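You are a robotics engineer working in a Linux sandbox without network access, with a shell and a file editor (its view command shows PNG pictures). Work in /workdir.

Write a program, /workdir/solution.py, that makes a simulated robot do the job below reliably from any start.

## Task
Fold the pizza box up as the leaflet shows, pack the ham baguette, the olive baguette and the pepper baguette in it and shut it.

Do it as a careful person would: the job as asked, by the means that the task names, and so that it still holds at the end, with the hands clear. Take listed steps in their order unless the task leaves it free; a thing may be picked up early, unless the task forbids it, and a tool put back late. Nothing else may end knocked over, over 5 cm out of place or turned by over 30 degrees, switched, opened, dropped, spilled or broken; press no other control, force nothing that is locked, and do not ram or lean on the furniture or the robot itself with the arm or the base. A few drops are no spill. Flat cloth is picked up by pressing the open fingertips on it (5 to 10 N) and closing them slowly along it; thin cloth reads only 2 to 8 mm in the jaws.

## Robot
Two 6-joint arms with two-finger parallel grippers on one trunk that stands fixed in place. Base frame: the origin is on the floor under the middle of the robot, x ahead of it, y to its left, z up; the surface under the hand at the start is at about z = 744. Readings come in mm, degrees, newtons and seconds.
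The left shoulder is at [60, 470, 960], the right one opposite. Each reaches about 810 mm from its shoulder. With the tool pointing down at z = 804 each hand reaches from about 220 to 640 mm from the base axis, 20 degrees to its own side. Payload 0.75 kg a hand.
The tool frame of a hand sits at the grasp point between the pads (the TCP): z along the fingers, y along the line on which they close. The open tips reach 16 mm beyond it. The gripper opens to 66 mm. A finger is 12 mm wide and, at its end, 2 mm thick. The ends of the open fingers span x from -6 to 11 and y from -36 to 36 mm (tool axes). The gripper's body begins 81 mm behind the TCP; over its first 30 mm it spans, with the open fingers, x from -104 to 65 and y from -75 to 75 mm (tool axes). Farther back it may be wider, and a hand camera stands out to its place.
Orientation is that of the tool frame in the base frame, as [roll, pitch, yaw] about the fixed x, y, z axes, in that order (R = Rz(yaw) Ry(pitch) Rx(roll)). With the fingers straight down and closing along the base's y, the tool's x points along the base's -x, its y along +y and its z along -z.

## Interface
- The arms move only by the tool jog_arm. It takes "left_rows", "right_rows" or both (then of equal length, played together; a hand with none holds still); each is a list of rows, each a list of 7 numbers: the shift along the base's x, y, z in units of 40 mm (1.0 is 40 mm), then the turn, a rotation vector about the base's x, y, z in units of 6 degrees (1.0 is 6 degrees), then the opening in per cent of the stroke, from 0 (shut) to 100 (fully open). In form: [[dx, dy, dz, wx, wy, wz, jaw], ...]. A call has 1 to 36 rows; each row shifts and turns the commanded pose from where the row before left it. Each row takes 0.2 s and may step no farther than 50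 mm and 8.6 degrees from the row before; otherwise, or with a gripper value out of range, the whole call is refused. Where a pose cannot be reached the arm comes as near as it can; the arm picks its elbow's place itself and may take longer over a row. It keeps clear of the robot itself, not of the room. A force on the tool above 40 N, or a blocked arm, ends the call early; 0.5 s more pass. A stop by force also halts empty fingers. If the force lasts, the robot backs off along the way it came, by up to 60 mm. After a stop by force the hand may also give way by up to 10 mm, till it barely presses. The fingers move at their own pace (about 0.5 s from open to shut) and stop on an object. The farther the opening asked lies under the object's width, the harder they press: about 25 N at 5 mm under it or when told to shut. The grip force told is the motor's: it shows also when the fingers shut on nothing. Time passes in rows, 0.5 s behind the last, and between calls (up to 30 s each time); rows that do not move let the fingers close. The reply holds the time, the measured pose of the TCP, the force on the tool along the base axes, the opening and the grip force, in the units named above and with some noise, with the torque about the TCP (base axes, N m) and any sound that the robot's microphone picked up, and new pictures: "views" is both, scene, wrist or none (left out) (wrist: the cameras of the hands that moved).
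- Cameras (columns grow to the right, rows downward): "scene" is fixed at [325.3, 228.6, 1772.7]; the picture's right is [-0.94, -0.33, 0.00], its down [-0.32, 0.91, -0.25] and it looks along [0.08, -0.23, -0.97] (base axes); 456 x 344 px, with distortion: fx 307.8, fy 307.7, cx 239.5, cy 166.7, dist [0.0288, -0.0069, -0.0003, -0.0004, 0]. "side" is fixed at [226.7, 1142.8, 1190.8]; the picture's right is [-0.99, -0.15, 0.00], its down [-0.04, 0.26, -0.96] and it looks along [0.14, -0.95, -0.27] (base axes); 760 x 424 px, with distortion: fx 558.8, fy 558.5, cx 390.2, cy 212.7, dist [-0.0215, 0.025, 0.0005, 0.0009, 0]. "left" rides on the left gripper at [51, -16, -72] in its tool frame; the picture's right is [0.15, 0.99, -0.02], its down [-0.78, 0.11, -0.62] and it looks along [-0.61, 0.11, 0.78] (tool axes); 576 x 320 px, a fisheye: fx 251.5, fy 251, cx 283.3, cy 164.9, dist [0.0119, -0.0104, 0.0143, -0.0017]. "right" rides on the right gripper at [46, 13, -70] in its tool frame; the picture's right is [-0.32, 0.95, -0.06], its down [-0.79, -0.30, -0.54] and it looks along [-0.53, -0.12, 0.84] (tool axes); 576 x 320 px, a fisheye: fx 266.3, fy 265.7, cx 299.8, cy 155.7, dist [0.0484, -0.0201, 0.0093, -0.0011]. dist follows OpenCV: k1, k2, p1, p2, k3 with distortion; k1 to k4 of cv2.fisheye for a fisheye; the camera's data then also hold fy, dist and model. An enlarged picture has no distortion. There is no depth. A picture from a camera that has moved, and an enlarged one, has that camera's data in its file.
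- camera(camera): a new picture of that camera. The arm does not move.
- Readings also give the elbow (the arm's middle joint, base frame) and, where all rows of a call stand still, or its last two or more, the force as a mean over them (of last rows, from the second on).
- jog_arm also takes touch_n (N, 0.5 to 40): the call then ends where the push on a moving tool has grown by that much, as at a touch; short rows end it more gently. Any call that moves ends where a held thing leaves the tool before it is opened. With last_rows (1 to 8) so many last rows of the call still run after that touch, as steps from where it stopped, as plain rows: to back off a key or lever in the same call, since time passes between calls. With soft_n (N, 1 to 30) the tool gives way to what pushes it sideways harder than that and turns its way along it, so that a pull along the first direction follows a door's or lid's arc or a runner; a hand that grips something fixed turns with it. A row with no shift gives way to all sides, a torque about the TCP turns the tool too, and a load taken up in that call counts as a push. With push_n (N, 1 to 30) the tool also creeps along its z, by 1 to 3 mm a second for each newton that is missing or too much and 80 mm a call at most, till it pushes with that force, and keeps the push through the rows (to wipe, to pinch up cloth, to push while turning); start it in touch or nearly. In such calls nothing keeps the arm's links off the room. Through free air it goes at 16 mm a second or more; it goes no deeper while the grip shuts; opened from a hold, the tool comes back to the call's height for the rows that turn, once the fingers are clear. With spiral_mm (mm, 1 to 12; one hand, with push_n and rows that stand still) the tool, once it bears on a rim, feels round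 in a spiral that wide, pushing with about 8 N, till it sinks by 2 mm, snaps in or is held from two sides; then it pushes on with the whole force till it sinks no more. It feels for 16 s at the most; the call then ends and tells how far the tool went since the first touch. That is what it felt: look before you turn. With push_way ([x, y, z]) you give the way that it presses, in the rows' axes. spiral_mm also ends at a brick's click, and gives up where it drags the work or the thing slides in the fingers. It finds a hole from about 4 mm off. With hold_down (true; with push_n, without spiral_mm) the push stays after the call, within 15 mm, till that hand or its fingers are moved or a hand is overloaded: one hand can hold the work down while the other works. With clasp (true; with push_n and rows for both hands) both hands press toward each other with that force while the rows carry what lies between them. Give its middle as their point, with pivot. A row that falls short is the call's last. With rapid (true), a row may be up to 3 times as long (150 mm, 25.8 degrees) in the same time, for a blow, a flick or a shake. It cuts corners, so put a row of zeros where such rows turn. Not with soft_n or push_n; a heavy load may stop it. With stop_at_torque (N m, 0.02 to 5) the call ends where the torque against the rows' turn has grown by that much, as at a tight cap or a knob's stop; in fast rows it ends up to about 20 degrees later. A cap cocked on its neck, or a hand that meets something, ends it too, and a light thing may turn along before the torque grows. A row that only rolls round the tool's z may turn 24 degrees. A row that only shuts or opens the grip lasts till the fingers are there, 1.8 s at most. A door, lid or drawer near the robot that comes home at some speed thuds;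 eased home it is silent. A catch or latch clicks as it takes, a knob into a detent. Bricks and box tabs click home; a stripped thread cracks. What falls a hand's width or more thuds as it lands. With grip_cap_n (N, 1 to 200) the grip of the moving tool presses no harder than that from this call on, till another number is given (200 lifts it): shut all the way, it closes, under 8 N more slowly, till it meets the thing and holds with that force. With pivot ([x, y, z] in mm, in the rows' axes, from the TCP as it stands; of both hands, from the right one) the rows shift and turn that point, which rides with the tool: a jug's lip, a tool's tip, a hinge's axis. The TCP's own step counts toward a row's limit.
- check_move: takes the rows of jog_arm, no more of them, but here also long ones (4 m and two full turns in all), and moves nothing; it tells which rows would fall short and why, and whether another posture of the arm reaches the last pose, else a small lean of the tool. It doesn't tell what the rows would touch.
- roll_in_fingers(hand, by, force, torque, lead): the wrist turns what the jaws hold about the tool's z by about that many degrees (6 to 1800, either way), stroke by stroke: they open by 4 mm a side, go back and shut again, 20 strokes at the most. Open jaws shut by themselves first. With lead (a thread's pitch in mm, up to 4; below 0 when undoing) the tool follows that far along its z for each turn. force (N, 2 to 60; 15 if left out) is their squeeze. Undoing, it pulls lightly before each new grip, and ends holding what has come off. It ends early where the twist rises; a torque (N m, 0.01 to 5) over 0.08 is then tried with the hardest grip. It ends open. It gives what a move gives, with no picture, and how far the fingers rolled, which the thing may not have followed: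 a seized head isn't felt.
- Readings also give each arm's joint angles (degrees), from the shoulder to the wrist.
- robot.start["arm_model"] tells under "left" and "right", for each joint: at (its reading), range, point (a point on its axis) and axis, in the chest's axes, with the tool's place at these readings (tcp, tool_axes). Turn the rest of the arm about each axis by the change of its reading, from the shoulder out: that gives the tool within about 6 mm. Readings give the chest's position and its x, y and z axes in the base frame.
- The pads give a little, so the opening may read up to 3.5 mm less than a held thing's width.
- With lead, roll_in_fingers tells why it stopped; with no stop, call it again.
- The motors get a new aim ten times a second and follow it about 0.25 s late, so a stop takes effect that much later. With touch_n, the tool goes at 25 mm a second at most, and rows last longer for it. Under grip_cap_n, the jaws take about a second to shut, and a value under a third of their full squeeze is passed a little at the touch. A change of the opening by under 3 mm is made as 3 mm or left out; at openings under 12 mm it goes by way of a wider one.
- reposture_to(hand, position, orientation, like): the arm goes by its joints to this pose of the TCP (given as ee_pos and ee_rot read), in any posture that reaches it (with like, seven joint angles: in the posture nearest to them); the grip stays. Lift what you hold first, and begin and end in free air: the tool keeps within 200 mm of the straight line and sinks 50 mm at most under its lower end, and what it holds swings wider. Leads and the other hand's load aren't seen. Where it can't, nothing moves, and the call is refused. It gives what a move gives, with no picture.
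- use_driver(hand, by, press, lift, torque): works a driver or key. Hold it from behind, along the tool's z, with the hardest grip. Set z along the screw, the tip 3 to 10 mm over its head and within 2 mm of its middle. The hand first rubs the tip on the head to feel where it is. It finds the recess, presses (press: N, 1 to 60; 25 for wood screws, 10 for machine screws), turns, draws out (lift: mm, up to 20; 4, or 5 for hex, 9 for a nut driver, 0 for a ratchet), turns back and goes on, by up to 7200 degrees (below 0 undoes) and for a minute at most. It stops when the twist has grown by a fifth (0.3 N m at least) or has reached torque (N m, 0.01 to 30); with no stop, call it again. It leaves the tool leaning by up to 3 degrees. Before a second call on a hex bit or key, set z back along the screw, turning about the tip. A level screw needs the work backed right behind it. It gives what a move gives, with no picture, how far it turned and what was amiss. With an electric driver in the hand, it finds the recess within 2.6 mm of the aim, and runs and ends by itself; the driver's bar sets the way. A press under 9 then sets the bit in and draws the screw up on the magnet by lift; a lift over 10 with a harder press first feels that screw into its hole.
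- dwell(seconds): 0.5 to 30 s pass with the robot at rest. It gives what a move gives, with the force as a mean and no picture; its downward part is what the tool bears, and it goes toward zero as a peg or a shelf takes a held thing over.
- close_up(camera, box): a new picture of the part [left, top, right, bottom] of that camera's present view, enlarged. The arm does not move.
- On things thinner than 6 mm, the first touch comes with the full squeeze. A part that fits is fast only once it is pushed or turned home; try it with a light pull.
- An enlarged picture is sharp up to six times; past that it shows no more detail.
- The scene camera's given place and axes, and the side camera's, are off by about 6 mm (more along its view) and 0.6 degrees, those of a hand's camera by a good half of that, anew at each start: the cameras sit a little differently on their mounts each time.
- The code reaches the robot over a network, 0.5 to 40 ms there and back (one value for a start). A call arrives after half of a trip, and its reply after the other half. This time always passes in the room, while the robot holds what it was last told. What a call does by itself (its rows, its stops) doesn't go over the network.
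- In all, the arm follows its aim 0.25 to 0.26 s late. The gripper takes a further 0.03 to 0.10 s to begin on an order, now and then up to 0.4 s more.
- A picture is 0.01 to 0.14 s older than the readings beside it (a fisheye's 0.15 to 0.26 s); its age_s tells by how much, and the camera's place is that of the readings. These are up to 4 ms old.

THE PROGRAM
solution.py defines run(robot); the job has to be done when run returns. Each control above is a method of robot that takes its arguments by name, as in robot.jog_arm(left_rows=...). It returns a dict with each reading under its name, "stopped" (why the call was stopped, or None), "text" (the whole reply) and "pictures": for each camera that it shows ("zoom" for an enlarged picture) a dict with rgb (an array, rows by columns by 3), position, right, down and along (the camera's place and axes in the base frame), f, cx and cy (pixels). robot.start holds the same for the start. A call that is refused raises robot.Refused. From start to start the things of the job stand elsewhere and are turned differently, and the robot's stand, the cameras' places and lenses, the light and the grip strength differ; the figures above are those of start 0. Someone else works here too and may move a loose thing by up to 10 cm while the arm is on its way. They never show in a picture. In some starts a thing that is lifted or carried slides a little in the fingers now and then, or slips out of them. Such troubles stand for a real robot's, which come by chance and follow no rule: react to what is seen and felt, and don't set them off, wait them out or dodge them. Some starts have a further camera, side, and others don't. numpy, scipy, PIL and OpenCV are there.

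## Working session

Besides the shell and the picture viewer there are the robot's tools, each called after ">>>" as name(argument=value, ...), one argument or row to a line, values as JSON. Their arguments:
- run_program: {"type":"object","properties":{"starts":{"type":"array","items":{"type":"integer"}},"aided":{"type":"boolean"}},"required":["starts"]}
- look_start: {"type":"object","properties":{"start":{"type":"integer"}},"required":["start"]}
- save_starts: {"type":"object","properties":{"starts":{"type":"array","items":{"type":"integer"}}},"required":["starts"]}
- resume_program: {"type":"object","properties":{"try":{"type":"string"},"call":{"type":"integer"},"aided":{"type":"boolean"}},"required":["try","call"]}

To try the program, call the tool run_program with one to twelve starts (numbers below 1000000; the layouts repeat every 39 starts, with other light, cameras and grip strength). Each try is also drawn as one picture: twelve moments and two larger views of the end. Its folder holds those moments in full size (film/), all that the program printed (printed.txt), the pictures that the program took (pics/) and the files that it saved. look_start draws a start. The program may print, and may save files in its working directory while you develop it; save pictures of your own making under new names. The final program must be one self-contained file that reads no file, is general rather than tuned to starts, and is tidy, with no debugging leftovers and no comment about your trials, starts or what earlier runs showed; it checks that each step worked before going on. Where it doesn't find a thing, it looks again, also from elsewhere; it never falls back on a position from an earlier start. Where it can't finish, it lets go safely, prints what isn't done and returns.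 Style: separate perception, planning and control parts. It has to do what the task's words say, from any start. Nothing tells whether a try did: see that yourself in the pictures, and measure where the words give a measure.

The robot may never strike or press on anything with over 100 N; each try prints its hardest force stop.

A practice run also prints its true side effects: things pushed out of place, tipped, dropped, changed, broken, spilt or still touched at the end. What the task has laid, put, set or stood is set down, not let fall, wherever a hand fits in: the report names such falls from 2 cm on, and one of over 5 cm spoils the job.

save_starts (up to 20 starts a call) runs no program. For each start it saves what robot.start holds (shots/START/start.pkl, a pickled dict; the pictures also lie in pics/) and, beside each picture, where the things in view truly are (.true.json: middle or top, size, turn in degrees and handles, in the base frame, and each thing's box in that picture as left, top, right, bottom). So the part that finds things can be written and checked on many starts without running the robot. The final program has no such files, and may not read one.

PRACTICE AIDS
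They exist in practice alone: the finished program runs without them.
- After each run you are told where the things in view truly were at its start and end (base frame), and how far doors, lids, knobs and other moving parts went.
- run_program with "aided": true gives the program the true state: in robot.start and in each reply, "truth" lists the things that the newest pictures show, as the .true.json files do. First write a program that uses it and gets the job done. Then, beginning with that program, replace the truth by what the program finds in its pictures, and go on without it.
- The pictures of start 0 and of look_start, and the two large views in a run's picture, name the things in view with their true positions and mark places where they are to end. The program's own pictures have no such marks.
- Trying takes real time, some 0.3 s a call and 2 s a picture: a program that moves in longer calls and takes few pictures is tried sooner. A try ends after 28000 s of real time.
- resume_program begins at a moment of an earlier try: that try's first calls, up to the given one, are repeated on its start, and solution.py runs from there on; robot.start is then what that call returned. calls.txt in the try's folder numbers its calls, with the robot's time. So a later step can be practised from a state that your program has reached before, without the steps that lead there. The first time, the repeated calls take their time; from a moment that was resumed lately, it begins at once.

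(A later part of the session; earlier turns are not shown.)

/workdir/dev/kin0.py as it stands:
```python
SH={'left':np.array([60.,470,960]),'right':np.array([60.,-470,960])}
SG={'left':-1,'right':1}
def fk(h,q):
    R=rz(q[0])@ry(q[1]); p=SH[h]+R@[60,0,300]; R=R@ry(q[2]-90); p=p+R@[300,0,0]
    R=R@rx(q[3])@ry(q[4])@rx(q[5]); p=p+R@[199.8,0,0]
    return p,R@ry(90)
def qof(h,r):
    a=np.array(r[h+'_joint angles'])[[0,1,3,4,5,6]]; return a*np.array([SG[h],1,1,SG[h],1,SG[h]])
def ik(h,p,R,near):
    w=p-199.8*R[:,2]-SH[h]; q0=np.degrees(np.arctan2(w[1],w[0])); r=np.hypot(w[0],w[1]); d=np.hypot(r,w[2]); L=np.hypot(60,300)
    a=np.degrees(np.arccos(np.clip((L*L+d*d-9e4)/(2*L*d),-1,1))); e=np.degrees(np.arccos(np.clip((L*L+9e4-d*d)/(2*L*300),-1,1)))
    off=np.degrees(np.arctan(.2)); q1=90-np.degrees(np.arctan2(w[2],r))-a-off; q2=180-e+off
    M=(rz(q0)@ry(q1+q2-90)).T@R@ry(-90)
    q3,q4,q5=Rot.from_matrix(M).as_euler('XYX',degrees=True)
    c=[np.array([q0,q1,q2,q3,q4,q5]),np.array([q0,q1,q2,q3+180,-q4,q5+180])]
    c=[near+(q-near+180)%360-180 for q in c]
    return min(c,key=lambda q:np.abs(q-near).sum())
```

View /tmp/m.png

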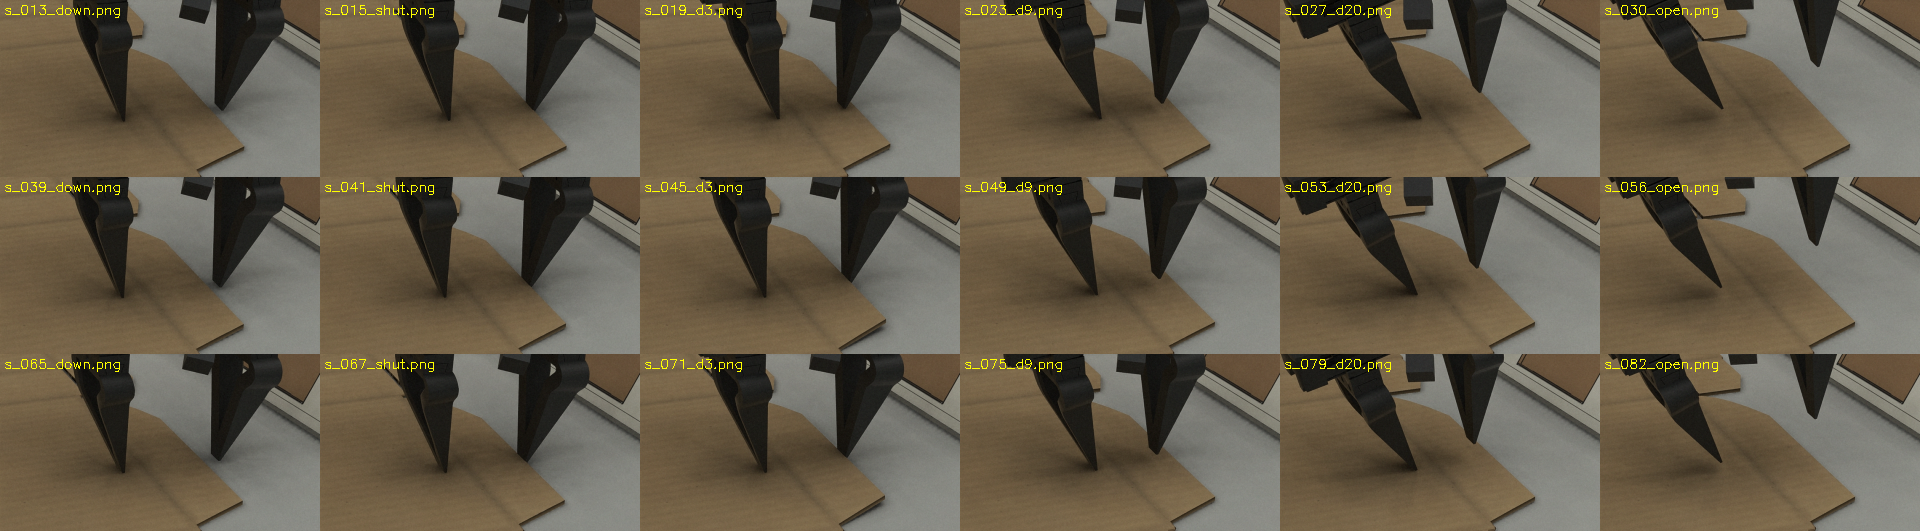

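```bash
cd /workdir && ls && ls runs dev src && cat src/a_kin.py && cat src/b_ctl.py
```

```text
__pycache__
dev
last
mk
mont.py
pics
py
runs
shots
solution.py
src
start0
dev:
dbg.py
e1.py
e2.py
e3.py
fit0.py
fit1.py
kin0.py
lib0.py
u.py

runs:
003_start12
004_start12
005_start12
006_start12
006_start19
007_start12
008_start12
009_start12

src:
a_kin.py
b_ctl.py
import cv2
import numpy as np
from scipy.ndimage import map_coordinates
from scipy.optimize import least_squares
from scipy.spatial.transform import Rotation

# ======================================================================================
# Geometry and kinematics (millimetres and degrees throughout)
# ======================================================================================

HANDS = ("left", "right")
UP = np.array([0.0, 0.0, 1.0])
DOWN = np.diag([-1.0, 1.0, -1.0])
FLANGE = np.array([[0.0, 0.0, 1.0], [0.0, 1.0, 0.0], [-1.0, 0.0, 0.0]])
UPPER_ARM = np.array([60.0, 0.0, 300.0])
FOREARM = 300.0
HAND = 199.8
TIP = 16.0
STROKE = 66.0
JOINT_LOW = np.array([-175.0, -104.0, 2.0, -175.0, -105.0, -175.0])
JOINT_HIGH = np.array([175.0, 70.0, 178.0, 175.0, 126.0, 175.0])


def vec(*values):
    return np.array(values, float)


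def unit(v):
    return v / np.maximum(np.linalg.norm(v, axis=-1, keepdims=True), 1e-12)


def sin(angle):
    return np.sin(np.radians(angle))


def cos(angle):
    return np.cos(np.radians(angle))


def atan2(y, x):
    return np.degrees(np.arctan2(y, x))


def wrap(angle, period=360.0):
    return (angle + period / 2) % period - period / 2


def rx(angle):
    c, s = cos(angle), sin(angle)
    return np.array([[1, 0, 0], [0, c, -s], [0, s, c]])


def ry(angle):
    c, s = cos(angle), sin(angle)
    return np.array([[c, 0, s], [0, 1, 0], [-s, 0, c]])


def rz(angle):
    c, s = cos(angle), sin(angle)
    return np.array([[c, -s, 0], [s, c, 0], [0, 0, 1]])


def turn(rotvec):
    """Rotation matrix of a rotation vector."""
    return cv2.Rodrigues(np.radians(np.asarray(rotvec, float)))[0]


def turn_of(matrix):
    """Rotation vector of a rotation matrix."""
    return np.degrees(Rotation.from_matrix(matrix).as_rotvec())


def lean(heading, tilt):
    """Rotation that swings a downward tool's tip by `tilt` towards `heading`."""
    return turn(tilt * vec(sin(heading), -cos(heading), 0))


class Chain:
    """Kinematics of one six-joint arm."""

    def __init__(self, shoulder):
        self.shoulder = np.asarray(shoulder, float)

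    def frames(self, q):
        """Points on and directions of the joint axes, then the TCP's place and axes."""
        r0 = rz(q[0])
        elbow = self.shoulder + r0 @ ry(q[1]) @ UPPER_ARM
        r2 = r0 @ ry(q[1] + q[2] - 90)
        wrist = elbow + FOREARM * r2[:, 0]
        r4 = r2 @ rx(q[3]) @ ry(q[4])
        points = np.array([self.shoulder, self.shoulder, elbow, wrist, wrist, wrist])
        axes = np.array([UP, r0[:, 1], r0[:, 1], r2[:, 0], r4[:, 1], r4[:, 0]])
        return points, axes, wrist + HAND * r4[:, 0], r4 @ rx(q[5]) @ FLANGE

    def pose(self, q):
        return self.frames(q)[2:]

    def jacobian(self, q):
        points, axes, tcp, _ = self.frames(q)
        return np.c_[np.radians(np.cross(axes, tcp - points)), axes].T

    def gravity(self, q):
        """Approximate torque of the arm's own weight on each joint."""
        points, axes, tcp, rot = self.frames(q)
        masses = ((0.79, points[1] + 0.69 * (points[2] - points[1]), 2),
                  (0.73, points[2] + 0.62 * (points[3] - points[2]), 3),
                  (0.72, tcp + rot @ vec(-10, 0, -100), 6))
        torque = np.zeros(6)
        for mass, centre, n in masses:
            arm = centre - points[:n]
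            torque[:n] += 9.81e-3 * mass * (arm[:, 0] * axes[:n, 1] - arm[:, 1] * axes[:n, 0])
        return torque

    def joints(self, tcp, rot, near):
        """Elbow-up joint angles for a pose, nearest to `near`; None if out of reach."""
        wrist = tcp - HAND * rot[:, 2] - self.shoulder
        upper, span = np.linalg.norm(UPPER_ARM), np.linalg.norm(wrist)
        if not 60 < span < upper + FOREARM - 0.5:
            return None
        crook = atan2(UPPER_ARM[0], UPPER_ARM[2])
        rise = np.degrees(np.arccos((upper ** 2 + span ** 2 - FOREARM ** 2) / (2 * upper * span)))
        bend = np.degrees(np.arccos((upper ** 2 + FOREARM ** 2 - span ** 2) / (2 * upper * FOREARM)))
        q0 = atan2(wrist[1], wrist[0])
        q1 = 90 - atan2(wrist[2], np.hypot(wrist[0], wrist[1])) - rise - crook
        q2 = 180 - bend + crook
        m = (rz(q0) @ ry(q1 + q2 - 90)).T @ rot @ FLANGE.T
        q3, q5 = atan2(m[1, 0], -m[2, 0]), atan2(m[0, 1], m[0, 2])
        q4 = atan2(np.hypot(m[0, 1], m[0, 2]), m[0, 0])
        options = [near + wrap(vec(q0, q1, q2, *w) - near) for w in ((q3, q4, q5), (q3 + 180, -q4, q5 + 180))]
        return min(options, key=lambda q: np.abs(q - near).sum())


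# ======================================================================================
# Control
# ======================================================================================


class Trouble(Exception):
    """A step cannot be carried out."""


class Servo:
    """Makes up for the soft joints: their give under load, and their friction.

    It learns the offset between the robot's commanded pose and the one tracked here (6 numbers)
    and how much the friction of the shoulder and the elbow differs from the usual (2 numbers).
    """

    GIVE = vec(0.25, 0.2, 0.12, 0.4, 0.2, 2.0)
    FRICTION = vec(0.17, 0.48, 0.4, 0.2, 0.25, 0.2)
    LOAD_FRICTION = vec(0, 0.09, 0, 0, 0, 0)
    SCATTER = vec(0.16, 0.22, 0.3, 0.33, 0.26, 0.4)

    def __init__(self, chain):
        self.chain = chain
        self.mean = np.zeros(8)
        self.cov = np.diag(vec(3, 3, 7, 1.3, 1.3, 0.7, 0.08, 0.08) ** 2)

    def band(self, q):
        extra = vec(0, *self.mean[6:], 0, 0, 0)
        return self.FRICTION + self.LOAD_FRICTION * np.abs(self.chain.gravity(q)) + extra

    def command(self, q, sense, push):
        """The pose to command so that joints moving in `sense` rest at `q` and press with `push`."""
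        torque = self.chain.gravity(q) - np.degrees(self.chain.jacobian(q)[:3].T @ push) / 1000
        tcp, rot = self.chain.pose(q - self.GIVE * torque + self.band(q) * sense)
        return tcp - self.mean[:3], rot @ turn(-self.mean[3:6])

    def learn(self, wanted, reached, sense, travel):
        """Update from the end of a move through free air."""
        use = travel > self.band(reached) + 0.3
        if not use.any() or abs(reached[4]) < 12 or reached[2] < 25:
            return
        inverse = np.linalg.inv(self.chain.jacobian(reached))
        inverse[:, 3:] = inverse[:, 3:] @ self.chain.pose(reached)[1]
        h = np.c_[inverse, -np.diag(sense)[:, 1:3]][use]
        gain = self.cov @ h.T @ np.linalg.inv(h @ self.cov @ h.T + np.diag(self.SCATTER[use] ** 2))
        self.mean = self.mean + gain @ (reached - wanted)[use]
        self.cov = self.cov - gain @ h @ self.cov + np.diag(vec(0.1, 0.1, 0.15, 0.02, 0.02, 0.02, 0, 0) ** 2)

    def forget_offset(self):
        self.mean[:6] = 0
        self.cov = np.diag(vec(6, 6, 10, 1.5, 1.5, 1, 0.05, 0.05) ** 2)


class Arm:
    """One arm. Poses are true ones, of the point midway between the fingertips."""

    def __init__(self, name, start):
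        self.name = name
        model = start["arm_model"][name]
        self.chain = Chain(vec(*start["chest position"]) + vec(*model["point"][1]))
        self.signs = np.where([1, 0, 0, 1, 0, 1], np.sign(model["axis"][0][2]), 1)
        self.servo = Servo(self.chain)
        self.zero_error = np.zeros(6)
        self.read(start)
        self.gap = self.width
        self.restart()

    def read(self, reply):
        rot = Rotation.from_euler("xyz", reply[self.name + "_ee_rot"], degrees=True).as_matrix()
        self.read_pose = vec(*reply[self.name + "_ee_pos"]), rot
        coarse = vec(*reply[self.name + "_joint angles"])[[0, 1, 3, 4, 5, 6]] * self.signs
        fine = self.chain.joints(*self.read_pose, coarse)
        self.q_read = coarse if fine is None or np.abs(fine - coarse).max() > 3 else fine
        self.width = reply[self.name + "_grip_width"]
        self.force = vec(*reply[self.name + "_contact_force"])

    def restart(self):
        """Take up the commanded pose afresh from where the arm rests."""
        self.sense, self.travel, self.push = np.zeros(6), np.zeros(6), np.zeros(3)
        self.q_aim = self.q_read.copy()
        self.sent = self.servo.command(self.q_read, self.sense, self.push)

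    @property
    def q(self):
        return self.q_read + self.zero_error

    def tip_pose(self, q):
        tcp, rot = self.chain.pose(q)
        return tcp + TIP * rot[:, 2], rot

    @property
    def pose(self):
        return self.tip_pose(self.q)

    @property
    def aim(self):
        return self.tip_pose(self.q_aim + self.zero_error)

    def solve(self, tip, rot, near):
        return self.chain.joints(tip - TIP * rot[:, 2], rot, near)

    def line(self, waypoints, step):
        """Joint path through (tip, rot, gap) waypoints, at most `step` mm a row."""
        (tip, rot), gap, q = self.aim, self.gap, self.q_aim + self.zero_error
        path = []
        for to_tip, to_rot, to_gap in waypoints:
            swing = turn_of(to_rot @ rot.T)
            n = int(np.ceil(max(np.linalg.norm(to_tip - tip) / step, np.linalg.norm(swing) / min(step, 5.5),
                                abs(to_gap - gap) / (3 * step), 1e-3) - 1e-6))
            for t in np.arange(1, n + 1) / n:
                q = self.solve(tip + t * (to_tip - tip), turn(t * swing) @ rot, q)
                if q is None or np.any(q - self.zero_error < JOINT_LOW) or np.any(q - self.zero_error > JOINT_HIGH):
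                    raise Trouble(f"the {self.name} hand cannot reach {np.round(to_tip)}")
                path.append((q, gap + t * (to_gap - gap)))
            tip, rot, gap = to_tip, to_rot, to_gap
        return path

    def rows_to(self, q, gap):
        """The rows that take the joints to `q`, with sag and friction made up for."""
        q = q - self.zero_error
        change = q - self.q_aim
        sense = np.where(np.abs(change) > 0.01, np.sign(change), self.sense)
        self.travel = np.where(sense == self.sense, self.travel, 0) + np.abs(change)
        tcp, rot = self.servo.command(q, sense, self.push)
        shift, swing = tcp - self.sent[0], turn_of(rot @ self.sent[1].T)
        self.sense, self.q_aim, self.sent, self.gap = sense, q, (tcp, rot), gap
        n = int(max(np.linalg.norm(shift) / 49, np.linalg.norm(swing) / 8.5)) + 1
        return [[*(shift / 40 / n).tolist(), *(swing / 6 / n).tolist(), self.jaw]] * n

    @property
    def jaw(self):
        return float(np.clip(100 * self.gap / STROKE, 0, 100))


class Rig:
    """The robot's two arms and its cameras."""

    def __init__(self, robot):
        self.robot = robot
        self.arms = {name: Arm(name, robot.start) for name in HANDS}
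        self.left, self.right = self.arms["left"], self.arms["right"]
        self.heard = ""

    def call(self, control, **arguments):
        reply = getattr(self.robot, control)(**arguments)
        if "left_ee_pos" in reply:
            for arm in self.arms.values():
                arm.read(reply)
        return reply

    def play(self, paths, free=False, **options):
        """Run joint paths ({arm: [(q, gap), ...]}) together."""
        length = max(len(path) for path in paths.values())
        rows = {arm: [] for arm in paths}
        for i in range(length):
            for arm, path in paths.items():
                rows[arm] += arm.rows_to(*path[min(i, len(path) - 1)])
            count = max(len(r) for r in rows.values())
            for arm in paths:
                rows[arm] += [[0.0] * 6 + [arm.jaw]] * (count - len(rows[arm]))
            if count > 32 or i == length - 1:
                reply = self.call("jog_arm", **{arm.name + "_rows": r for arm, r in rows.items()}, **options)
                if reply["stopped"]:
                    for arm in paths:
                        arm.servo.forget_offset()
                        arm.restart()
                    raise Trouble(f"a move was stopped: {reply['stopped']}")
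                rows = {arm: [] for arm in paths}
        if free:
            for arm in paths:
                arm.servo.learn(arm.q_aim, arm.q_read, arm.sense, arm.travel)
        for arm in paths:
            arm.travel = np.zeros(6)

    def follow(self, arm, waypoints, step=8.0, **options):
        self.play({arm: arm.line(waypoints, step)}, **options)

    def go(self, arm, tip=None, rot=None, gap=None, step=8.0, **options):
        """Straight move; what is left out stays as it is."""
        aim_tip, aim_rot = arm.aim
        target = (aim_tip if tip is None else tip, aim_rot if rot is None else rot, arm.gap if gap is None else gap)
        self.follow(arm, [target], step, **options)

    def touch_down(self, arm, depth):
        """Lower the hand by up to `depth` until it stops following; tells whether it touched."""
        start, lags = arm.aim[0], [arm.pose[0][2] - arm.aim[0][2]]
        for drop in np.arange(2.5, depth + 6, 2.5):
            self.go(arm, start - drop * UP, step=2.5)
            lags.append(arm.pose[0][2] - arm.aim[0][2])
            if len(lags) > 2 and lags[-1] - lags[-3] > 3.2 and lags[-1] > 2.5:
                return True
        return False

    def bear(self, arm, newtons):
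        """Press straight down from where the hand rests, with the shoulder alone driving."""
        arm.q_aim, arm.sense, arm.push = arm.q_read.copy(), vec(0, 1, 0, 0, 0, 0), -newtons * UP
        self.play({arm: [(arm.q, arm.gap)]})
```

```bash
cd /workdir && cat dev/dbg.py && cat dev/e2.py && cat dev/u.py && cat mk last py mont.py
```

```text
import pickle
np.set_printoptions(precision=1,suppress=True,linewidth=170)
LOG=[];OUT=open('out.txt','w')
def say(*a): print(*a,file=OUT,flush=True)
_call=Rig.call
def _logged(self,control,**kw):
    r=_call(self,control,**kw); self.last=r
    LOG.append(dict({k:v for k,v in r.items() if k!='pictures'},name=control,kw=kw,st={h:dict(q=a.q,q_read=a.q_read,q_aim=a.q_aim,sense=a.sense,travel=a.travel,sent=a.sent,gap=a.gap,mean=a.servo.mean.copy(),cov=a.servo.cov.copy(),zero=a.zero_error,pose=a.pose,aim=a.aim) for h,a in self.arms.items()}))
    ex=[l for l in r['text'].split('\n') if l.split(':')[0] not in r and 'joints allow' not in l and l!='taken' and 'of its own' not in l or 'sound' in l or 'heard' in l]
    if ex: say('  #',len(LOG),ex)
    return r
Rig.call=_logged
def savelog(): pickle.dump(LOG,open('log.pkl','wb'))
def _proj(p,X):
    d=np.asarray(X,float)-p['position']; return np.array([p['f']*(d@p['right'])/(d@p['along'])+p['cx'],p['f']*(d@p['down'])/(d@p['along'])+p['cy']]),d@p['along']
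SHORT={'right side':'Rs','left side':'Ls','right front ear':'Rfe','left front ear':'Lfe','right back ear':'Rbe','left back ear':'Lbe','front wall':'fw','wall top':'wt','inner wall':'iw','back wall':'bw','lid':'lid','left lid wing':'Lw','right lid wing':'Rw','lid flap':'flap'}
def tstate(r):
    t={x['name']:x for x in r.get('truth',[])}; b=t.get('pizza box',{})
    return f"box {b.get('centre')} {b.get('yaw')} t{b.get('tilt')} "+' '.join(f"{s}={t['pizza box '+n]['now']:.0f}" for n,s in SHORT.items() if 'pizza box '+n in t and abs(t['pizza box '+n]['now'])>.5)
def keep(p,name):
    cv2.imwrite(f's_{len(LOG):03d}_{name}.png',p['rgb'][:,:,::-1]); pickle.dump({k:v for k,v in p.items() if k!='rgb'},open(f's_{len(LOG):03d}_{name}.pkl','wb'))
def snap(rig,name,at,size=250,cam='side',arm=None):
    if not hasattr(rig,'_c'): rig._c=dict(rig.robot.start['pictures'])
    if cam in HANDS: r=rig.call('camera',camera=cam); keep(r['pictures'][cam],name)
    else:
        if cam not in rig._c: rig._c[cam]=rig.call('camera',camera=cam)['pictures'][cam]
        p=rig._c[cam]; u,z=_proj(p,at); H,W=p['rgb'].shape[:2]; w=min(W/2,size/2*p['f']/z); h=w*H/W
        u=np.clip(u,[w,h],[W-w,H-h])
        r=rig.call('close_up',camera=cam,box=[int(u[0]-w),int(u[1]-h),int(u[0]+w),int(u[1]+h)]); keep(r['pictures']['zoom'],name)
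    say(len(LOG),name,tstate(r),*([] if arm is None else ['| err',arm.pose[0]-arm.aim[0],'F',arm.force,'w',arm.width]))
def tbox(rig):
    t={x['name']:x for x in rig.last['truth']}; b=t['pizza box']; c=np.array(b['centre'][:2]); yaw=wrap(b['yaw']-180)
    return vec(*c,b['foot_top_z'][0]),yaw
def tell(rig,name,arm):
    say(len(LOG),name,tstate(rig.last),'| err',arm.pose[0]-arm.aim[0],'w',arm.width,rig.last.get(arm.name+'_gripper_force'))
def run(robot):
    rig=Rig(robot); L,R=rig.left,rig.right
    R.zero_error=vec(1.97,.5,-.3,-5.24,-.8,4.6); L.zero_error=vec(-1.33,.25,-.5,4.6,.73,-.8)
    try:
        for p in([380,-200,900],[300,-330,850],[450,-300,900],[400,-250,820]):
            rig.go(R,vec(*p),rz(60)@DOWN,66,step=30,free=True)
        for phi0,N,cap in((-1.5,10,4),(-1.5,15,7),(-1,20,10)):
            o,yaw=tbox(rig); B=rz(yaw); W=lambda x,y,z:o+B@vec(x,y,z)
            at=W(95,-250,20)
            rig.go(R,W(103,-250,10),B@ry(-phi0)@rz(90)@DOWN,66,step=10,free=True)
            say(rig.touch_down(R,15),B.T@(R.pose[0]-o),R.pose[1][2,1]*57.3)
            rig.bear(R,N); snap(rig,'down',at,200,arm=R)
            rig.go(R,gap=40,step=100,grip_cap_n=cap); snap(rig,'shut',at,200,arm=R); tell(rig,'',R)
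            p,Rt=R.aim; A=p+Rt[:,1]*R.width/2
            for d in(1,2,3,4,6,9,12,16,20):
                T=B@ry(-d)@B.T; rig.go(R,A+T@(p-A),T@Rt,step=1); tell(rig,d,R)
                if d in(3,9,20): snap(rig,f'd{d}',at,200,arm=R)
            R.push[:]=0
            rig.go(R,R.aim[0]+10*UP); rig.go(R,gap=66,grip_cap_n=200); snap(rig,'open',at,200,arm=R)
            if 'Lw=' in tstate(rig.last) and float(tstate(rig.last).split('Lw=')[1].split()[0])>10: break
    finally: savelog()
import pickle,json,numpy as np,cv2,os,sys
sys.path.insert(0,'/workdir')
from mont import mont
np.set_printoptions(precision=2,suppress=True,linewidth=170)
def start(i): return pickle.load(open(f'/workdir/shots/{i}/start.pkl','rb'))
def truth(i):
    names={}
    for c in ('scene','side','left','right'):
        f=f'/workdir/shots/{i}/pics/000_{c}.true.json'
        if os.path.exists(f):
            for t in json.load(open(f))['things']: names[t['name']]=t
    return names
def boxpose(names):
    mid=np.array([np.array(names[n][k]) for n in names for k in('centre','pivot') if k in names[n] and 'pizza' in n and 'left' not in n and 'right' not in n])[:,:2]
    u,sv,vt=np.linalg.svd(mid-mid.mean(0)); ey=vt[0]*np.sign(vt[0][1])
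    b=names['pizza box']
    z=(sum(b['foot_top_z'])+b['centre'][2])/3
    return np.array([*b['centre'][:2],z]),np.arctan2(-ey[0],ey[1])
def loadpic(f):
    p=json.load(open(f.replace('.png','.json')))
    for k in('position','right','down','along','dist'):
        if k in p:p[k]=np.array(p[k],float)
    p['rgb']=cv2.imread(f)[:,:,::-1].copy(); return p
def proj(p,X):
    d=np.asarray(X,float)-p['position']; x=d@p['right'];y=d@p['down'];z=d@p['along']
    m=p.get('model')
    if m=='fisheye':
        r=np.hypot(x,y)+1e-9; t=np.arctan2(r,z);k=p['dist']; td=t*(1+k[0]*t**2+k[1]*t**4+k[2]*t**6+k[3]*t**8); a=x/r*td;b=y/r*td
    else:
        a=x/z;b=y/z
        if m=='radial':
            k=p['dist'];r2=a*a+b*b;s=1+k[0]*r2+k[1]*r2**2+k[4]*r2**3
            a,b=a*s+2*k[2]*a*b+k[3]*(r2+2*a*a),b*s+k[2]*(r2+2*b*b)+2*k[3]*a*b
    return np.stack([p['f']*a+p['cx'],p.get('fy',p['f'])*b+p['cy']],-1)
def rect(p,o,eu,ev,w,h):
    u,v=np.meshgrid(np.arange(w),np.arange(h)); X=np.array(o,float)+u[...,None]*np.array(eu,float)+v[...,None]*np.array(ev,float)
    m=proj(p,X).astype('f4'); return cv2.remap(p['rgb'],m[...,0],m[...,1],cv2.INTER_CUBIC)[:,:,::-1].copy()
#!/bin/bash
cd /workdir; cat src/[a-y]_*.py dev/dbg.py "$@" > solution.py; python3 -m py_compile solution.py
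#!/bin/bash
cd /workdir; D=$(ls -d runs/* | sort -V | tail -1); echo $D; cat $D/out.txt | tr -s ' ' | sed 's/\.0\([], ]\)/\1/g'; tail -5 $D/printed.txt; ./py mont.py /tmp/m.png ${1:-4} ${2:-480} $(ls $D/s_*${3}*.png | sort -V)
#!/bin/bash
rm -f /tmp/m.png
PYTHONPATH=/workdir:/workdir/dev:$PYTHONPATH exec python3 "$@"
import sys,cv2,numpy as np
def mont(files,out,cols=3,w=600):
    ims=[]
    for f in files:
        im=cv2.imread(f) if isinstance(f,str) else f
        im=cv2.resize(im,(w,int(im.shape[0]*w/im.shape[1])),interpolation=cv2.INTER_CUBIC if w>im.shape[1] else cv2.INTER_AREA)
        if isinstance(f,str): cv2.putText(im,f.split('/')[-1],(4,14),0,0.45,(0,255,255),1)
        ims.append(im)
    h=max(i.shape[0] for i in ims)
    ims=[np.pad(i,((0,h-i.shape[0]),(0,0),(0,0))) for i in ims]
    while len(ims)%cols: ims.append(ims[0]*0)
    cv2.imwrite(out,np.vstack([np.hstack(ims[r:r+cols]) for r in range(0,len(ims),cols)]))
if __name__=='__main__':
    mont(sys.argv[4:],sys.argv[1],int(sys.argv[2]),int(sys.argv[3]))
```

```bash
cd /workdir && cat dev/fit0.py && cat dev/fit1.py && cat shots/12/pics/000_scene.true.json | head -150
```

```text
from dev.u import *
from dev.lib0 import *
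from scipy.optimize import least_squares
from scipy.ndimage import map_coordinates
import glob
exec(open('/workdir/dev/kin0.py').read())
np.set_printoptions(precision=2)
HALF=[[(0,196.4),(33,196.4)],[(36,199.2),(66,199.2)],[(69,196.4),(86,196.4),(88.5,156)],[(96,152.3),(128,152.3),(137.9,132.5),(137.9,95)],[(139.5,92),(139.5,-92)],[(137.9,-95),(137.9,-129),(128,-147.5),(100,-147.5)],[(102.5,-156.5),(112,-166.5),(120.5,-180),(127.2,-194),(127.2,-304.3),(89,-318)],[(81,-329),(70.7,-365.3),(0,-365.3)]]
def outline(step=4):
    P=[];N=[]
    for c in HALF:
        for a,b in zip(c,c[1:]):
            a,b=np.array(a),np.array(b); L=np.linalg.norm(b-a); n=max(1,int(L/step)); t=(b-a)/L
            for i in range(n):
                for s in(1,-1):
                    p=a+(b-a)*(i+.5)/n; P.append([s*p[0],p[1],0]); N.append([-s*t[1],t[0],0])
    return np.array(P),np.array(N)
OP,ON=outline()
def samp(im,uv): return map_coordinates(im,[uv[...,1],uv[...,0]],order=1,cval=np.nan)
def moved(p,x,piv):
    R=Rot.from_rotvec(np.radians(x[3:])).as_matrix(); q=dict(p)
    q['position']=piv+R@(p['position']-piv)+x[:3]
    for k in('right','down','along'): q[k]=R@p[k]
    return q
def match(p,P,N,rng,H=1.6):
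    im=cv2.GaussianBlur(p['rgb'].astype('f4'),(0,0),0.7); ch=(im[...,0]-im[...,2])/(im[...,0]+im[...,2]+10); lum=im.max(2)
    vis=((p['position']-P)*N).sum(1)>0
    X=P+np.outer(np.where(vis,-H,H),[0,0,1]); T=np.cross(N,[0,0,1])
    u=proj(p,X); t=proj(p,X+T)-u; n=np.c_[t[:,1],-t[:,0]]; n/=np.linalg.norm(n,axis=1)[:,None]; n*=np.sign(((proj(p,X+N)-u)*n).sum(1))[:,None]
    s=np.arange(-rng-3,rng+3.01,.5); uv=u[:,None]+s[None,:,None]*n[:,None]
    c=samp(ch,uv); l=samp(lum,uv)
    g=(c[:,4:-8]-c[:,8:-4]); ok=(c[:,:-12]>.15)&(c[:,12:]<.1)&(l[:,12:]>70)&(l[:,:-12]>60)
    g=np.nan_to_num(g); sc=np.where(ok,g,0)*(1-.3*(s[6:-6]/rng)**2); k=np.clip(sc.argmax(1),1,g.shape[1]-2); i=np.arange(len(k)); good=sc[i,k]>.05
    a,b,cc=g[i,k-1],g[i,k],g[i,k+1]; d=s[6:-6][k]+np.clip(.25*(a-cc)/np.minimum(a-2*b+cc,-1e-6),-.5,.5)
    return X[good],(u+d[:,None]*n)[good],n[good]
def pnp(p,o,a,piv,x0=np.zeros(6)):
    P=OP@rz(np.degrees(a)).T+o;N=ON@rz(np.degrees(a)).T; x=x0.copy()
    for rng in(30,20,12,6,3,3):
        X,u,n=match(moved(p,x,piv),P,N,rng)
        f=lambda x:np.r_[((proj(moved(p,x,piv),X)-u)*n).sum(1),(x-x0)*[.1,.1,.1,.2,.2,.2]*rng/6]
        r=least_squares(f,x,loss='cauchy',f_scale=rng/5); x=r.x
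    sd=np.sqrt(np.diag(np.linalg.inv(r.jac.T@r.jac+1e-9*np.eye(6))))
    return x,sd,np.median(np.abs(r.fun)),(X,u,n)
from dev.fit0 import *
def frames(h,q,g=np.zeros(8)):
    R0=rz(q[0]); p0=SH[h]+g[3:6]; R1=R0@ry(q[1]); p2=p0+R1@[60,0,300+g[0]]; R2=R1@ry(q[2]-90); p4=p2+R2@[300+g[1],0,0]
    R3=R2@rx(q[3]);R4=R3@ry(q[4]);R5=R4@rx(q[5]); pt=p4+R5@[199.8+g[2],0,0]
    return np.array([p0,p0,p2,p4,p4,p4]),np.array([[0,0,1],R0[:,1],R0[:,1],R2[:,0],R3[:,1],R4[:,0]]),pt,R5@ry(90)
def grav(h,q):
    P,A,pt,R=frames(h,q); t=np.zeros(6)
    for m,c,k in((.79,P[1]+.69*(P[2]-P[1]),2),(.32,P[2]+.35*(P[3]-P[2]),3),(.41,P[2]+.84*(P[3]-P[2]),4),(.115,P[4]+47*A[5],5),(.6,pt+R@[-12,0,-90],6)):
        t[:k]+=(np.cross(c-P[:k],[0,0,-9.81e-3*m])*A[:k]).sum(1)
    return t
def jac(h,q):
    P,A,pt,R=frames(h,q); return np.c_[np.cross(A,pt-P),A].T
{"time_s": 0.0, "things": [{"name": "pizza box", "centre": [404.0, -52.0, 733.0], "size": [183.0, 193.0, 3.0], "yaw": -177.0, "tilt": 0, "foot_top_z": [731.0, 734.0], "box": [227, 148, 306, 243]}, {"name": "ham baguette", "centre": [377.0, 336.0, 745.0], "size": [117.0, 41.0, 19.0], "yaw": 61.0, "tilt": 0, "foot_top_z": [735.0, 754.0], "box": [117, 100, 143, 139]}, {"name": "pizza box inside", "top": [404.0, -53.0, 734.0], "size": [156.0, 156.0], "yaw": -177.0}, {"name": "olive baguette", "centre": [536.0, 302.0, 745.0], "size": [117.0, 41.0, 19.0], "yaw": -81.0, "tilt": 0, "foot_top_z": [735.0, 754.0], "box": [157, 72, 196, 96]}, {"name": "pepper baguette", "centre": [449.0, 300.0, 745.0], "size": [117.0, 41.0, 19.0], "yaw": -126.0, "tilt": 0, "foot_top_z": [735.0, 754.0], "box": [147, 88, 168, 128]}, {"name": "pizza box right side", "centre": [289.0, -58.0, 733.0], "moves": "turns", "axis": [-0.06, 1.0, 0.0], "pivot": [313.0, -57.0, 733.0], "now":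 0.0, "shut_open": [90.0, 0.0], "box": [194, 206, 213, 230]}, {"name": "pizza box right front ear", "centre": [281.0, 64.0, 733.0], "handles": [[284.0, 87.0, 733.0]], "moves": "turns", "axis": [1.0, 0.06, 0.0], "pivot": [282.0, 35.0, 733.0], "now": -0.0, "shut_open": [90.0, 0.0], "box": [177, 195, 204, 220]}, {"name": "pizza box right back ear", "centre": [296.0, -178.0, 733.0], "handles": [[301.0, -199.0, 733.0]], "moves": "turns", "axis": [-1.0, -0.06, 0.0], "pivot": [294.0, -152.0, 733.0], "now": 0.0, "shut_open": [90.0, 0.0], "box": [277, 253, 287, 265]}, {"name": "baking tray", "centre": [466.0, 314.0, 737.0], "size": [160.0, 275.0, 11.0], "yaw": 85.0, "tilt": 0, "foot_top_z": [731.0, 742.0], "box": [102, 52, 211, 153]}, {"name": "pizza box front wall", "centre": [397.0, 69.0, 733.0], "moves": "turns", "axis": [1.0, 0.06, 0.0], "pivot": [398.0, 45.0, 733.0], "now": -0.0, "shut_open": [90.0, 0.0], "box": [186, 138, 241, 205]}, {"name": "pizza box back wall", "centre": [411.0, -172.0, 733.0], "moves": "turns", "axis": [-1.0, -0.06, 0.0], "pivot": [410.0, -148.0, 733.0], "now": -0.0, "shut_open": [90.0, 0.0], "box": [272, 186, 322, 258]}, {"name": "pizza box wall top", "centre": [395.0, 96.0, 733.0], "moves": "turns", "axis": [1.0, 0.06, 0.0], "pivot": [395.0, 93.0, 733.0], "now": -0.0, "shut_open": [90.0, 0.0], "box": [186, 139, 225, 194]}, {"name": "pizza box inner wall", "centre": [394.0, 123.0, 733.0], "handles": [[393.0, 139.0, 733.0]], "moves": "turns", "axis": [1.0, 0.06, 0.0], "pivot": [395.0, 100.0, 733.0], "now": 0.0, "shut_open": [90.0, 0.0], "box": [172, 131, 223, 193]}, {"name": "pizza box left side", "centre": [519.0, -45.0, 733.0], "moves": "turns", "axis": [0.06, -1.0, 0.0], "pivot": [495.0, -46.0, 733.0], "now": 0.0, "shut_open": [90.0, 0.0], "box": [242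, 134, 314, 185]}, {"name": "pizza box right lid wing", "centre": [313.0, -297.0, 733.0], "handles": [[300.0, -309.0, 733.0]], "moves": "turns", "axis": [-0.06, 1.0, 0.0], "pivot": [331.0, -293.0, 733.0], "now": 0.0, "shut_open": [90.0, 0.0], "box": [288, 257, 353, 308]}, {"name": "pizza box left front ear", "centre": [512.0, 78.0, 733.0], "handles": [[501.0, 100.0, 733.0]], "moves": "turns", "axis": [1.0, 0.06, 0.0], "pivot": [514.0, 48.0, 733.0], "now": -0.0, "shut_open": [90.0, 0.0], "box": [224, 127, 251, 147]}]}
```

View /workdir/start0/pics/000_scene.png

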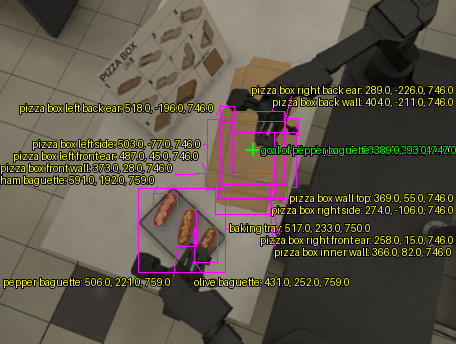

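View /workdir/start0/pics/000_side.png

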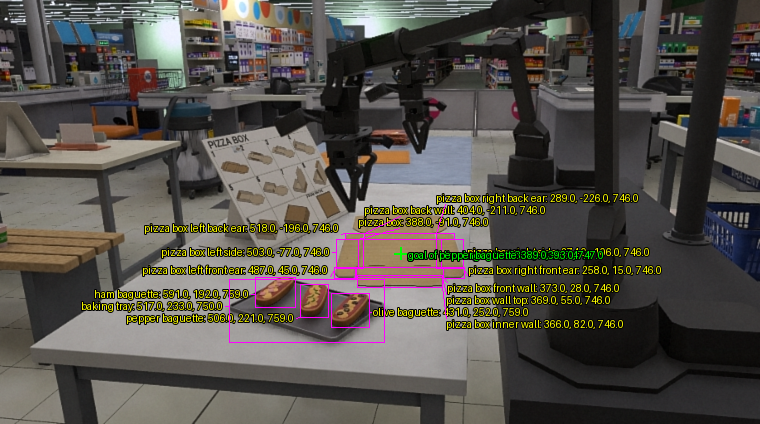

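```bash
cd /workdir && cat dev/e3.py; ./last 4 480; ls runs/009_start12; ls pics
```

```text
def run(robot):
    rig=Rig(robot); rng=np.random.default_rng(1)
    try:
        for a in rig.arms.values(): a.servo.mean[:]=0; a.restart()
        for i in range(70):
            P={}
            for a in rig.arms.values():
                while 1:
                    s=np.sign(a.chain.shoulder[1])
                    if i%2==0:
                        hd=s*rng.uniform(5,40); r=rng.uniform(280,720); p=a.chain.shoulder*[1,1,0]+[r*cos(hd),r*sin(hd),rng.uniform(830,960)]
                        R=lean(hd+rng.uniform(-40,40),rng.uniform(-30,55))@rz(hd+rng.uniform(-140,140))@DOWN; st=25
                    else:
                        p=a.aim[0]+rng.uniform(-30,30,3); R=turn(rng.uniform(-5,5,3))@a.aim[1]; st=3
                    try: P[a]=a.line([(p,R,66)],st)
                    except Trouble: continue
                    if min(q[4] for q,g in P[a])>20 and min(q[2] for q,g in P[a])>30: break
            rig.play(P)
    finally: savelog()
runs/009_start12
True [ 105.5 -251.8 0.2] 1.2796535816387236
13 down box [404, -51, 733] -177 t0 | err [-0. -0.1 -0.1] F [-2.6 -0.7 12.6] w 66.0
15 shut box [405, -51, 733] -176 t0 | err [-0.9 -0.1 -0.1] F [-13.4 -3.5 13.8] w 56.4
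15 box [405, -51, 733] -176 t0 | err [-0.9 -0.1 -0.1] w 56.4 None
16 1 box [405, -51, 733] -176 t0 Lw=2 | err [-0.6 -0.2 -0. ] w 55.4 3.7
17 2 box [405, -51, 733] -176 t0 Lw=2 | err [-0.9 0.1 0.1] w 55.4 3.4
18 3 box [406, -52, 733] -176 t0 Lw=1 | err [-1.1 0. 0.2] w 44.2 0.1
19 d3 box [406, -52, 733] -176 t0 Lw=1 | err [-1.1 0. 0.2] F [ 5.7 2.3 -1.7] w 44.2
20 4 box [406, -52, 733] -176 t0 Lw=1 | err [-1. -0. -0.3] w 40.9 0.8
21 6 box [406, -52, 733] -176 t0 Lw=1 | err [-1.2 -0. -0.5] w 40.9 0.2
22 9 box [406, -52, 733] -176 t0 Lw=1 | err [-1.2 -0. -0.8] w 40.9 0.0
23 d9 box [406, -52, 733] -176 t0 Lw=1 | err [-1.2 -0. -0.8] F [12.9 4.7 0. ] w 40.9
24 12 box [406, -52, 733] -176 t0 Lw=1 | err [-1. 0.1 -1.4] w 40.9 0.2
25 16 box [406, -52, 733] -176 t0 Lw=1 | err [-0.8 0.1 -1.5] w 40.9 0.0
26 20 box [406, -52, 733] -176 t0 Lw=1 | err [-0.9 0. -2.1] w 40.6 0.1
27 d20 box [406, -52, 733] -176 t0 Lw=1 | err [-0.9 0. -2.1] F [12.1 5.2 -1.6] w 40.6
30 open box [406, -52, 733] -176 t0 Lw=1 | err [-0.8 1.4 0.1] F [12.4 4.9 -6.7] w 66.0
True [ 105.6 -249.9 0. ] 1.3415217278844385
39 down box [407, -51, 733] -176 t0 Lw=1 | err [ 0.3 0. -0.2] F [-10.7 -5. 17.4] w 65.7
41 shut box [408, -51, 733] -176 t0 Lw=1 | err [-2.8 0. -0.6] F [-8.7 -3. 22.6] w 56.4
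41 box [408, -51, 733] -176 t0 Lw=1 | err [-2.8 0. -0.6] w 56.4 None
42 1 box [408, -51, 733] -176 t0 Lw=3 | err [-2.9 0.2 -0.4] w 56.4 8.3
43 2 box [408, -51, 733] -176 t0 Lw=5 | err [-2.8 0.2 -0.2] w 56.4 8.3
44 3 box [408, -51, 733] -176 t0 Lw=6 | err [-2.7 0.1 -0.3] w 56.1 7.6
45 d3 box [408, -51, 733] -176 t0 Lw=6 | err [-2.7 0.1 -0.3] F [9.8 3.6 8.2] w 56.1
46 4 box [408, -51, 733] -176 t0 Lw=8 | err [-2.7 0.1 -0.1] w 56.1 7.8
47 6 box [408, -51, 733] -176 t0 Lw=9 | err [-2.6 0. -0.2] w 56.1 7.8
48 9 box [412, -51, 733] -175 t0 | err [-1.8 0.9 -0.8] w 41.6 0.2
49 d9 box [412, -51, 733] -175 t0 | err [-1.8 0.9 -0.8] F [9.2 2.8 4.7] w 41.6
50 12 box [412, -51, 733] -175 t0 | err [-1.6 0.8 -1.1] w 41.6 0.3
51 16 box [412, -51, 733] -175 t0 | err [-1.7 1. -1.6] w 41.2 0.0
52 20 box [412, -51, 733] -175 t0 | err [-1.5 1. -2. ] w 41.2 0.0
53 d20 box [412, -51, 733] -175 t0 | err [-1.5 1. -2. ] F [9.8 3.3 3.6] w 41.2
56 open box [412, -51, 733] -175 t0 | err [-1. 0.8 -1.1] F [ 9.3 4.2 -6.6] w 65.3
True [ 105.5 -249.5 0.5] 0.8955076284175817
65 down box [412, -51, 733] -175 t0 | err [ 0.2 0. -0.2] F [-11.7 -4.4 21.1] w 65.3
67 shut box [413, -51, 733] -175 t0 | err [-3.5 0.2 -1.2] F [-11.9 -4. 28.5] w 54.5
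67 box [413, -51, 733] -175 t0 | err [-3.5 0.2 -1.2] w 54.5 None
68 1 box [413, -51, 733] -175 t0 Lw=2 | err [-3.7 0.2 -1. ] w 54.5 8.7
69 2 box [413, -51, 733] -175 t0 Lw=3 | err [-3.6 0.2 -0.9] w 54.5 8.4
70 3 box [413, -51, 733] -175 t0 Lw=5 | err [-3.7 0.1 -0.6] w 54.1 7.9
71 d3 box [413, -51, 733] -175 t0 Lw=5 | err [-3.7 0.1 -0.6] F [3.3 0. 9.9] w 54.1
72 4 box [413, -51, 733] -175 t0 Lw=5 | err [-3.7 0.2 -0.9] w 54.1 7.8
73 6 box [417, -51, 733] -175 t0 Lw=1 | err [-3.2 0.8 -0.9] w 40.6 1.3
74 9 box [417, -51, 733] -175 t0 Lw=1 | err [-2.8 0.9 -1.2] w 40.9 2.0
75 d9 box [417, -51, 733] -175 t0 Lw=1 | err [-2.8 0.9 -1.2] F [7.9 2.4 9.5] w 40.9
76 12 box [417, -51, 733] -175 t0 Lw=1 | err [-2.8 0.6 -1.4] w 40.6 0.4
77 16 box [417, -51, 733] -175 t0 Lw=1 | err [-2.7 0.7 -1.8] w 40.3 0.1
78 20 box [417, -51, 733] -175 t0 Lw=1 | err [-2.7 0.7 -2.4] w 40.3 0.1
79 d20 box [417, -51, 733] -175 t0 Lw=1 | err [-2.7 0.7 -2.4] F [7.6 2.9 8.9] w 40.3
82 open box [417, -51, 733] -175 t0 Lw=1 | err [-1.3 1.7 -1. ] F [ 6.9 3.2 -7.3] w 66.0
calls.txt
film
film.png
log.pkl
out.txt
pics
printed.txt
s_013_down.pkl
s_013_down.png
s_015_shut.pkl
s_015_shut.png
s_019_d3.pkl
s_019_d3.png
s_023_d9.pkl
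s_023_d9.png
s_027_d20.pkl
s_027_d20.png
s_030_open.pkl
s_030_open.png
s_039_down.pkl
s_039_down.png
s_041_shut.pkl
s_041_shut.png
s_045_d3.pkl
s_045_d3.png
s_049_d9.pkl
s_049_d9.png
s_053_d20.pkl
s_053_d20.png
s_056_open.pkl
s_056_open.png
s_065_down.pkl
s_065_down.png
s_067_shut.pkl
s_067_shut.png
s_071_d3.pkl
s_071_d3.png
s_075_d9.pkl
s_075_d9.png
s_079_d20.pkl
s_079_d20.png
s_082_open.pkl
s_082_open.png
solution.py
```

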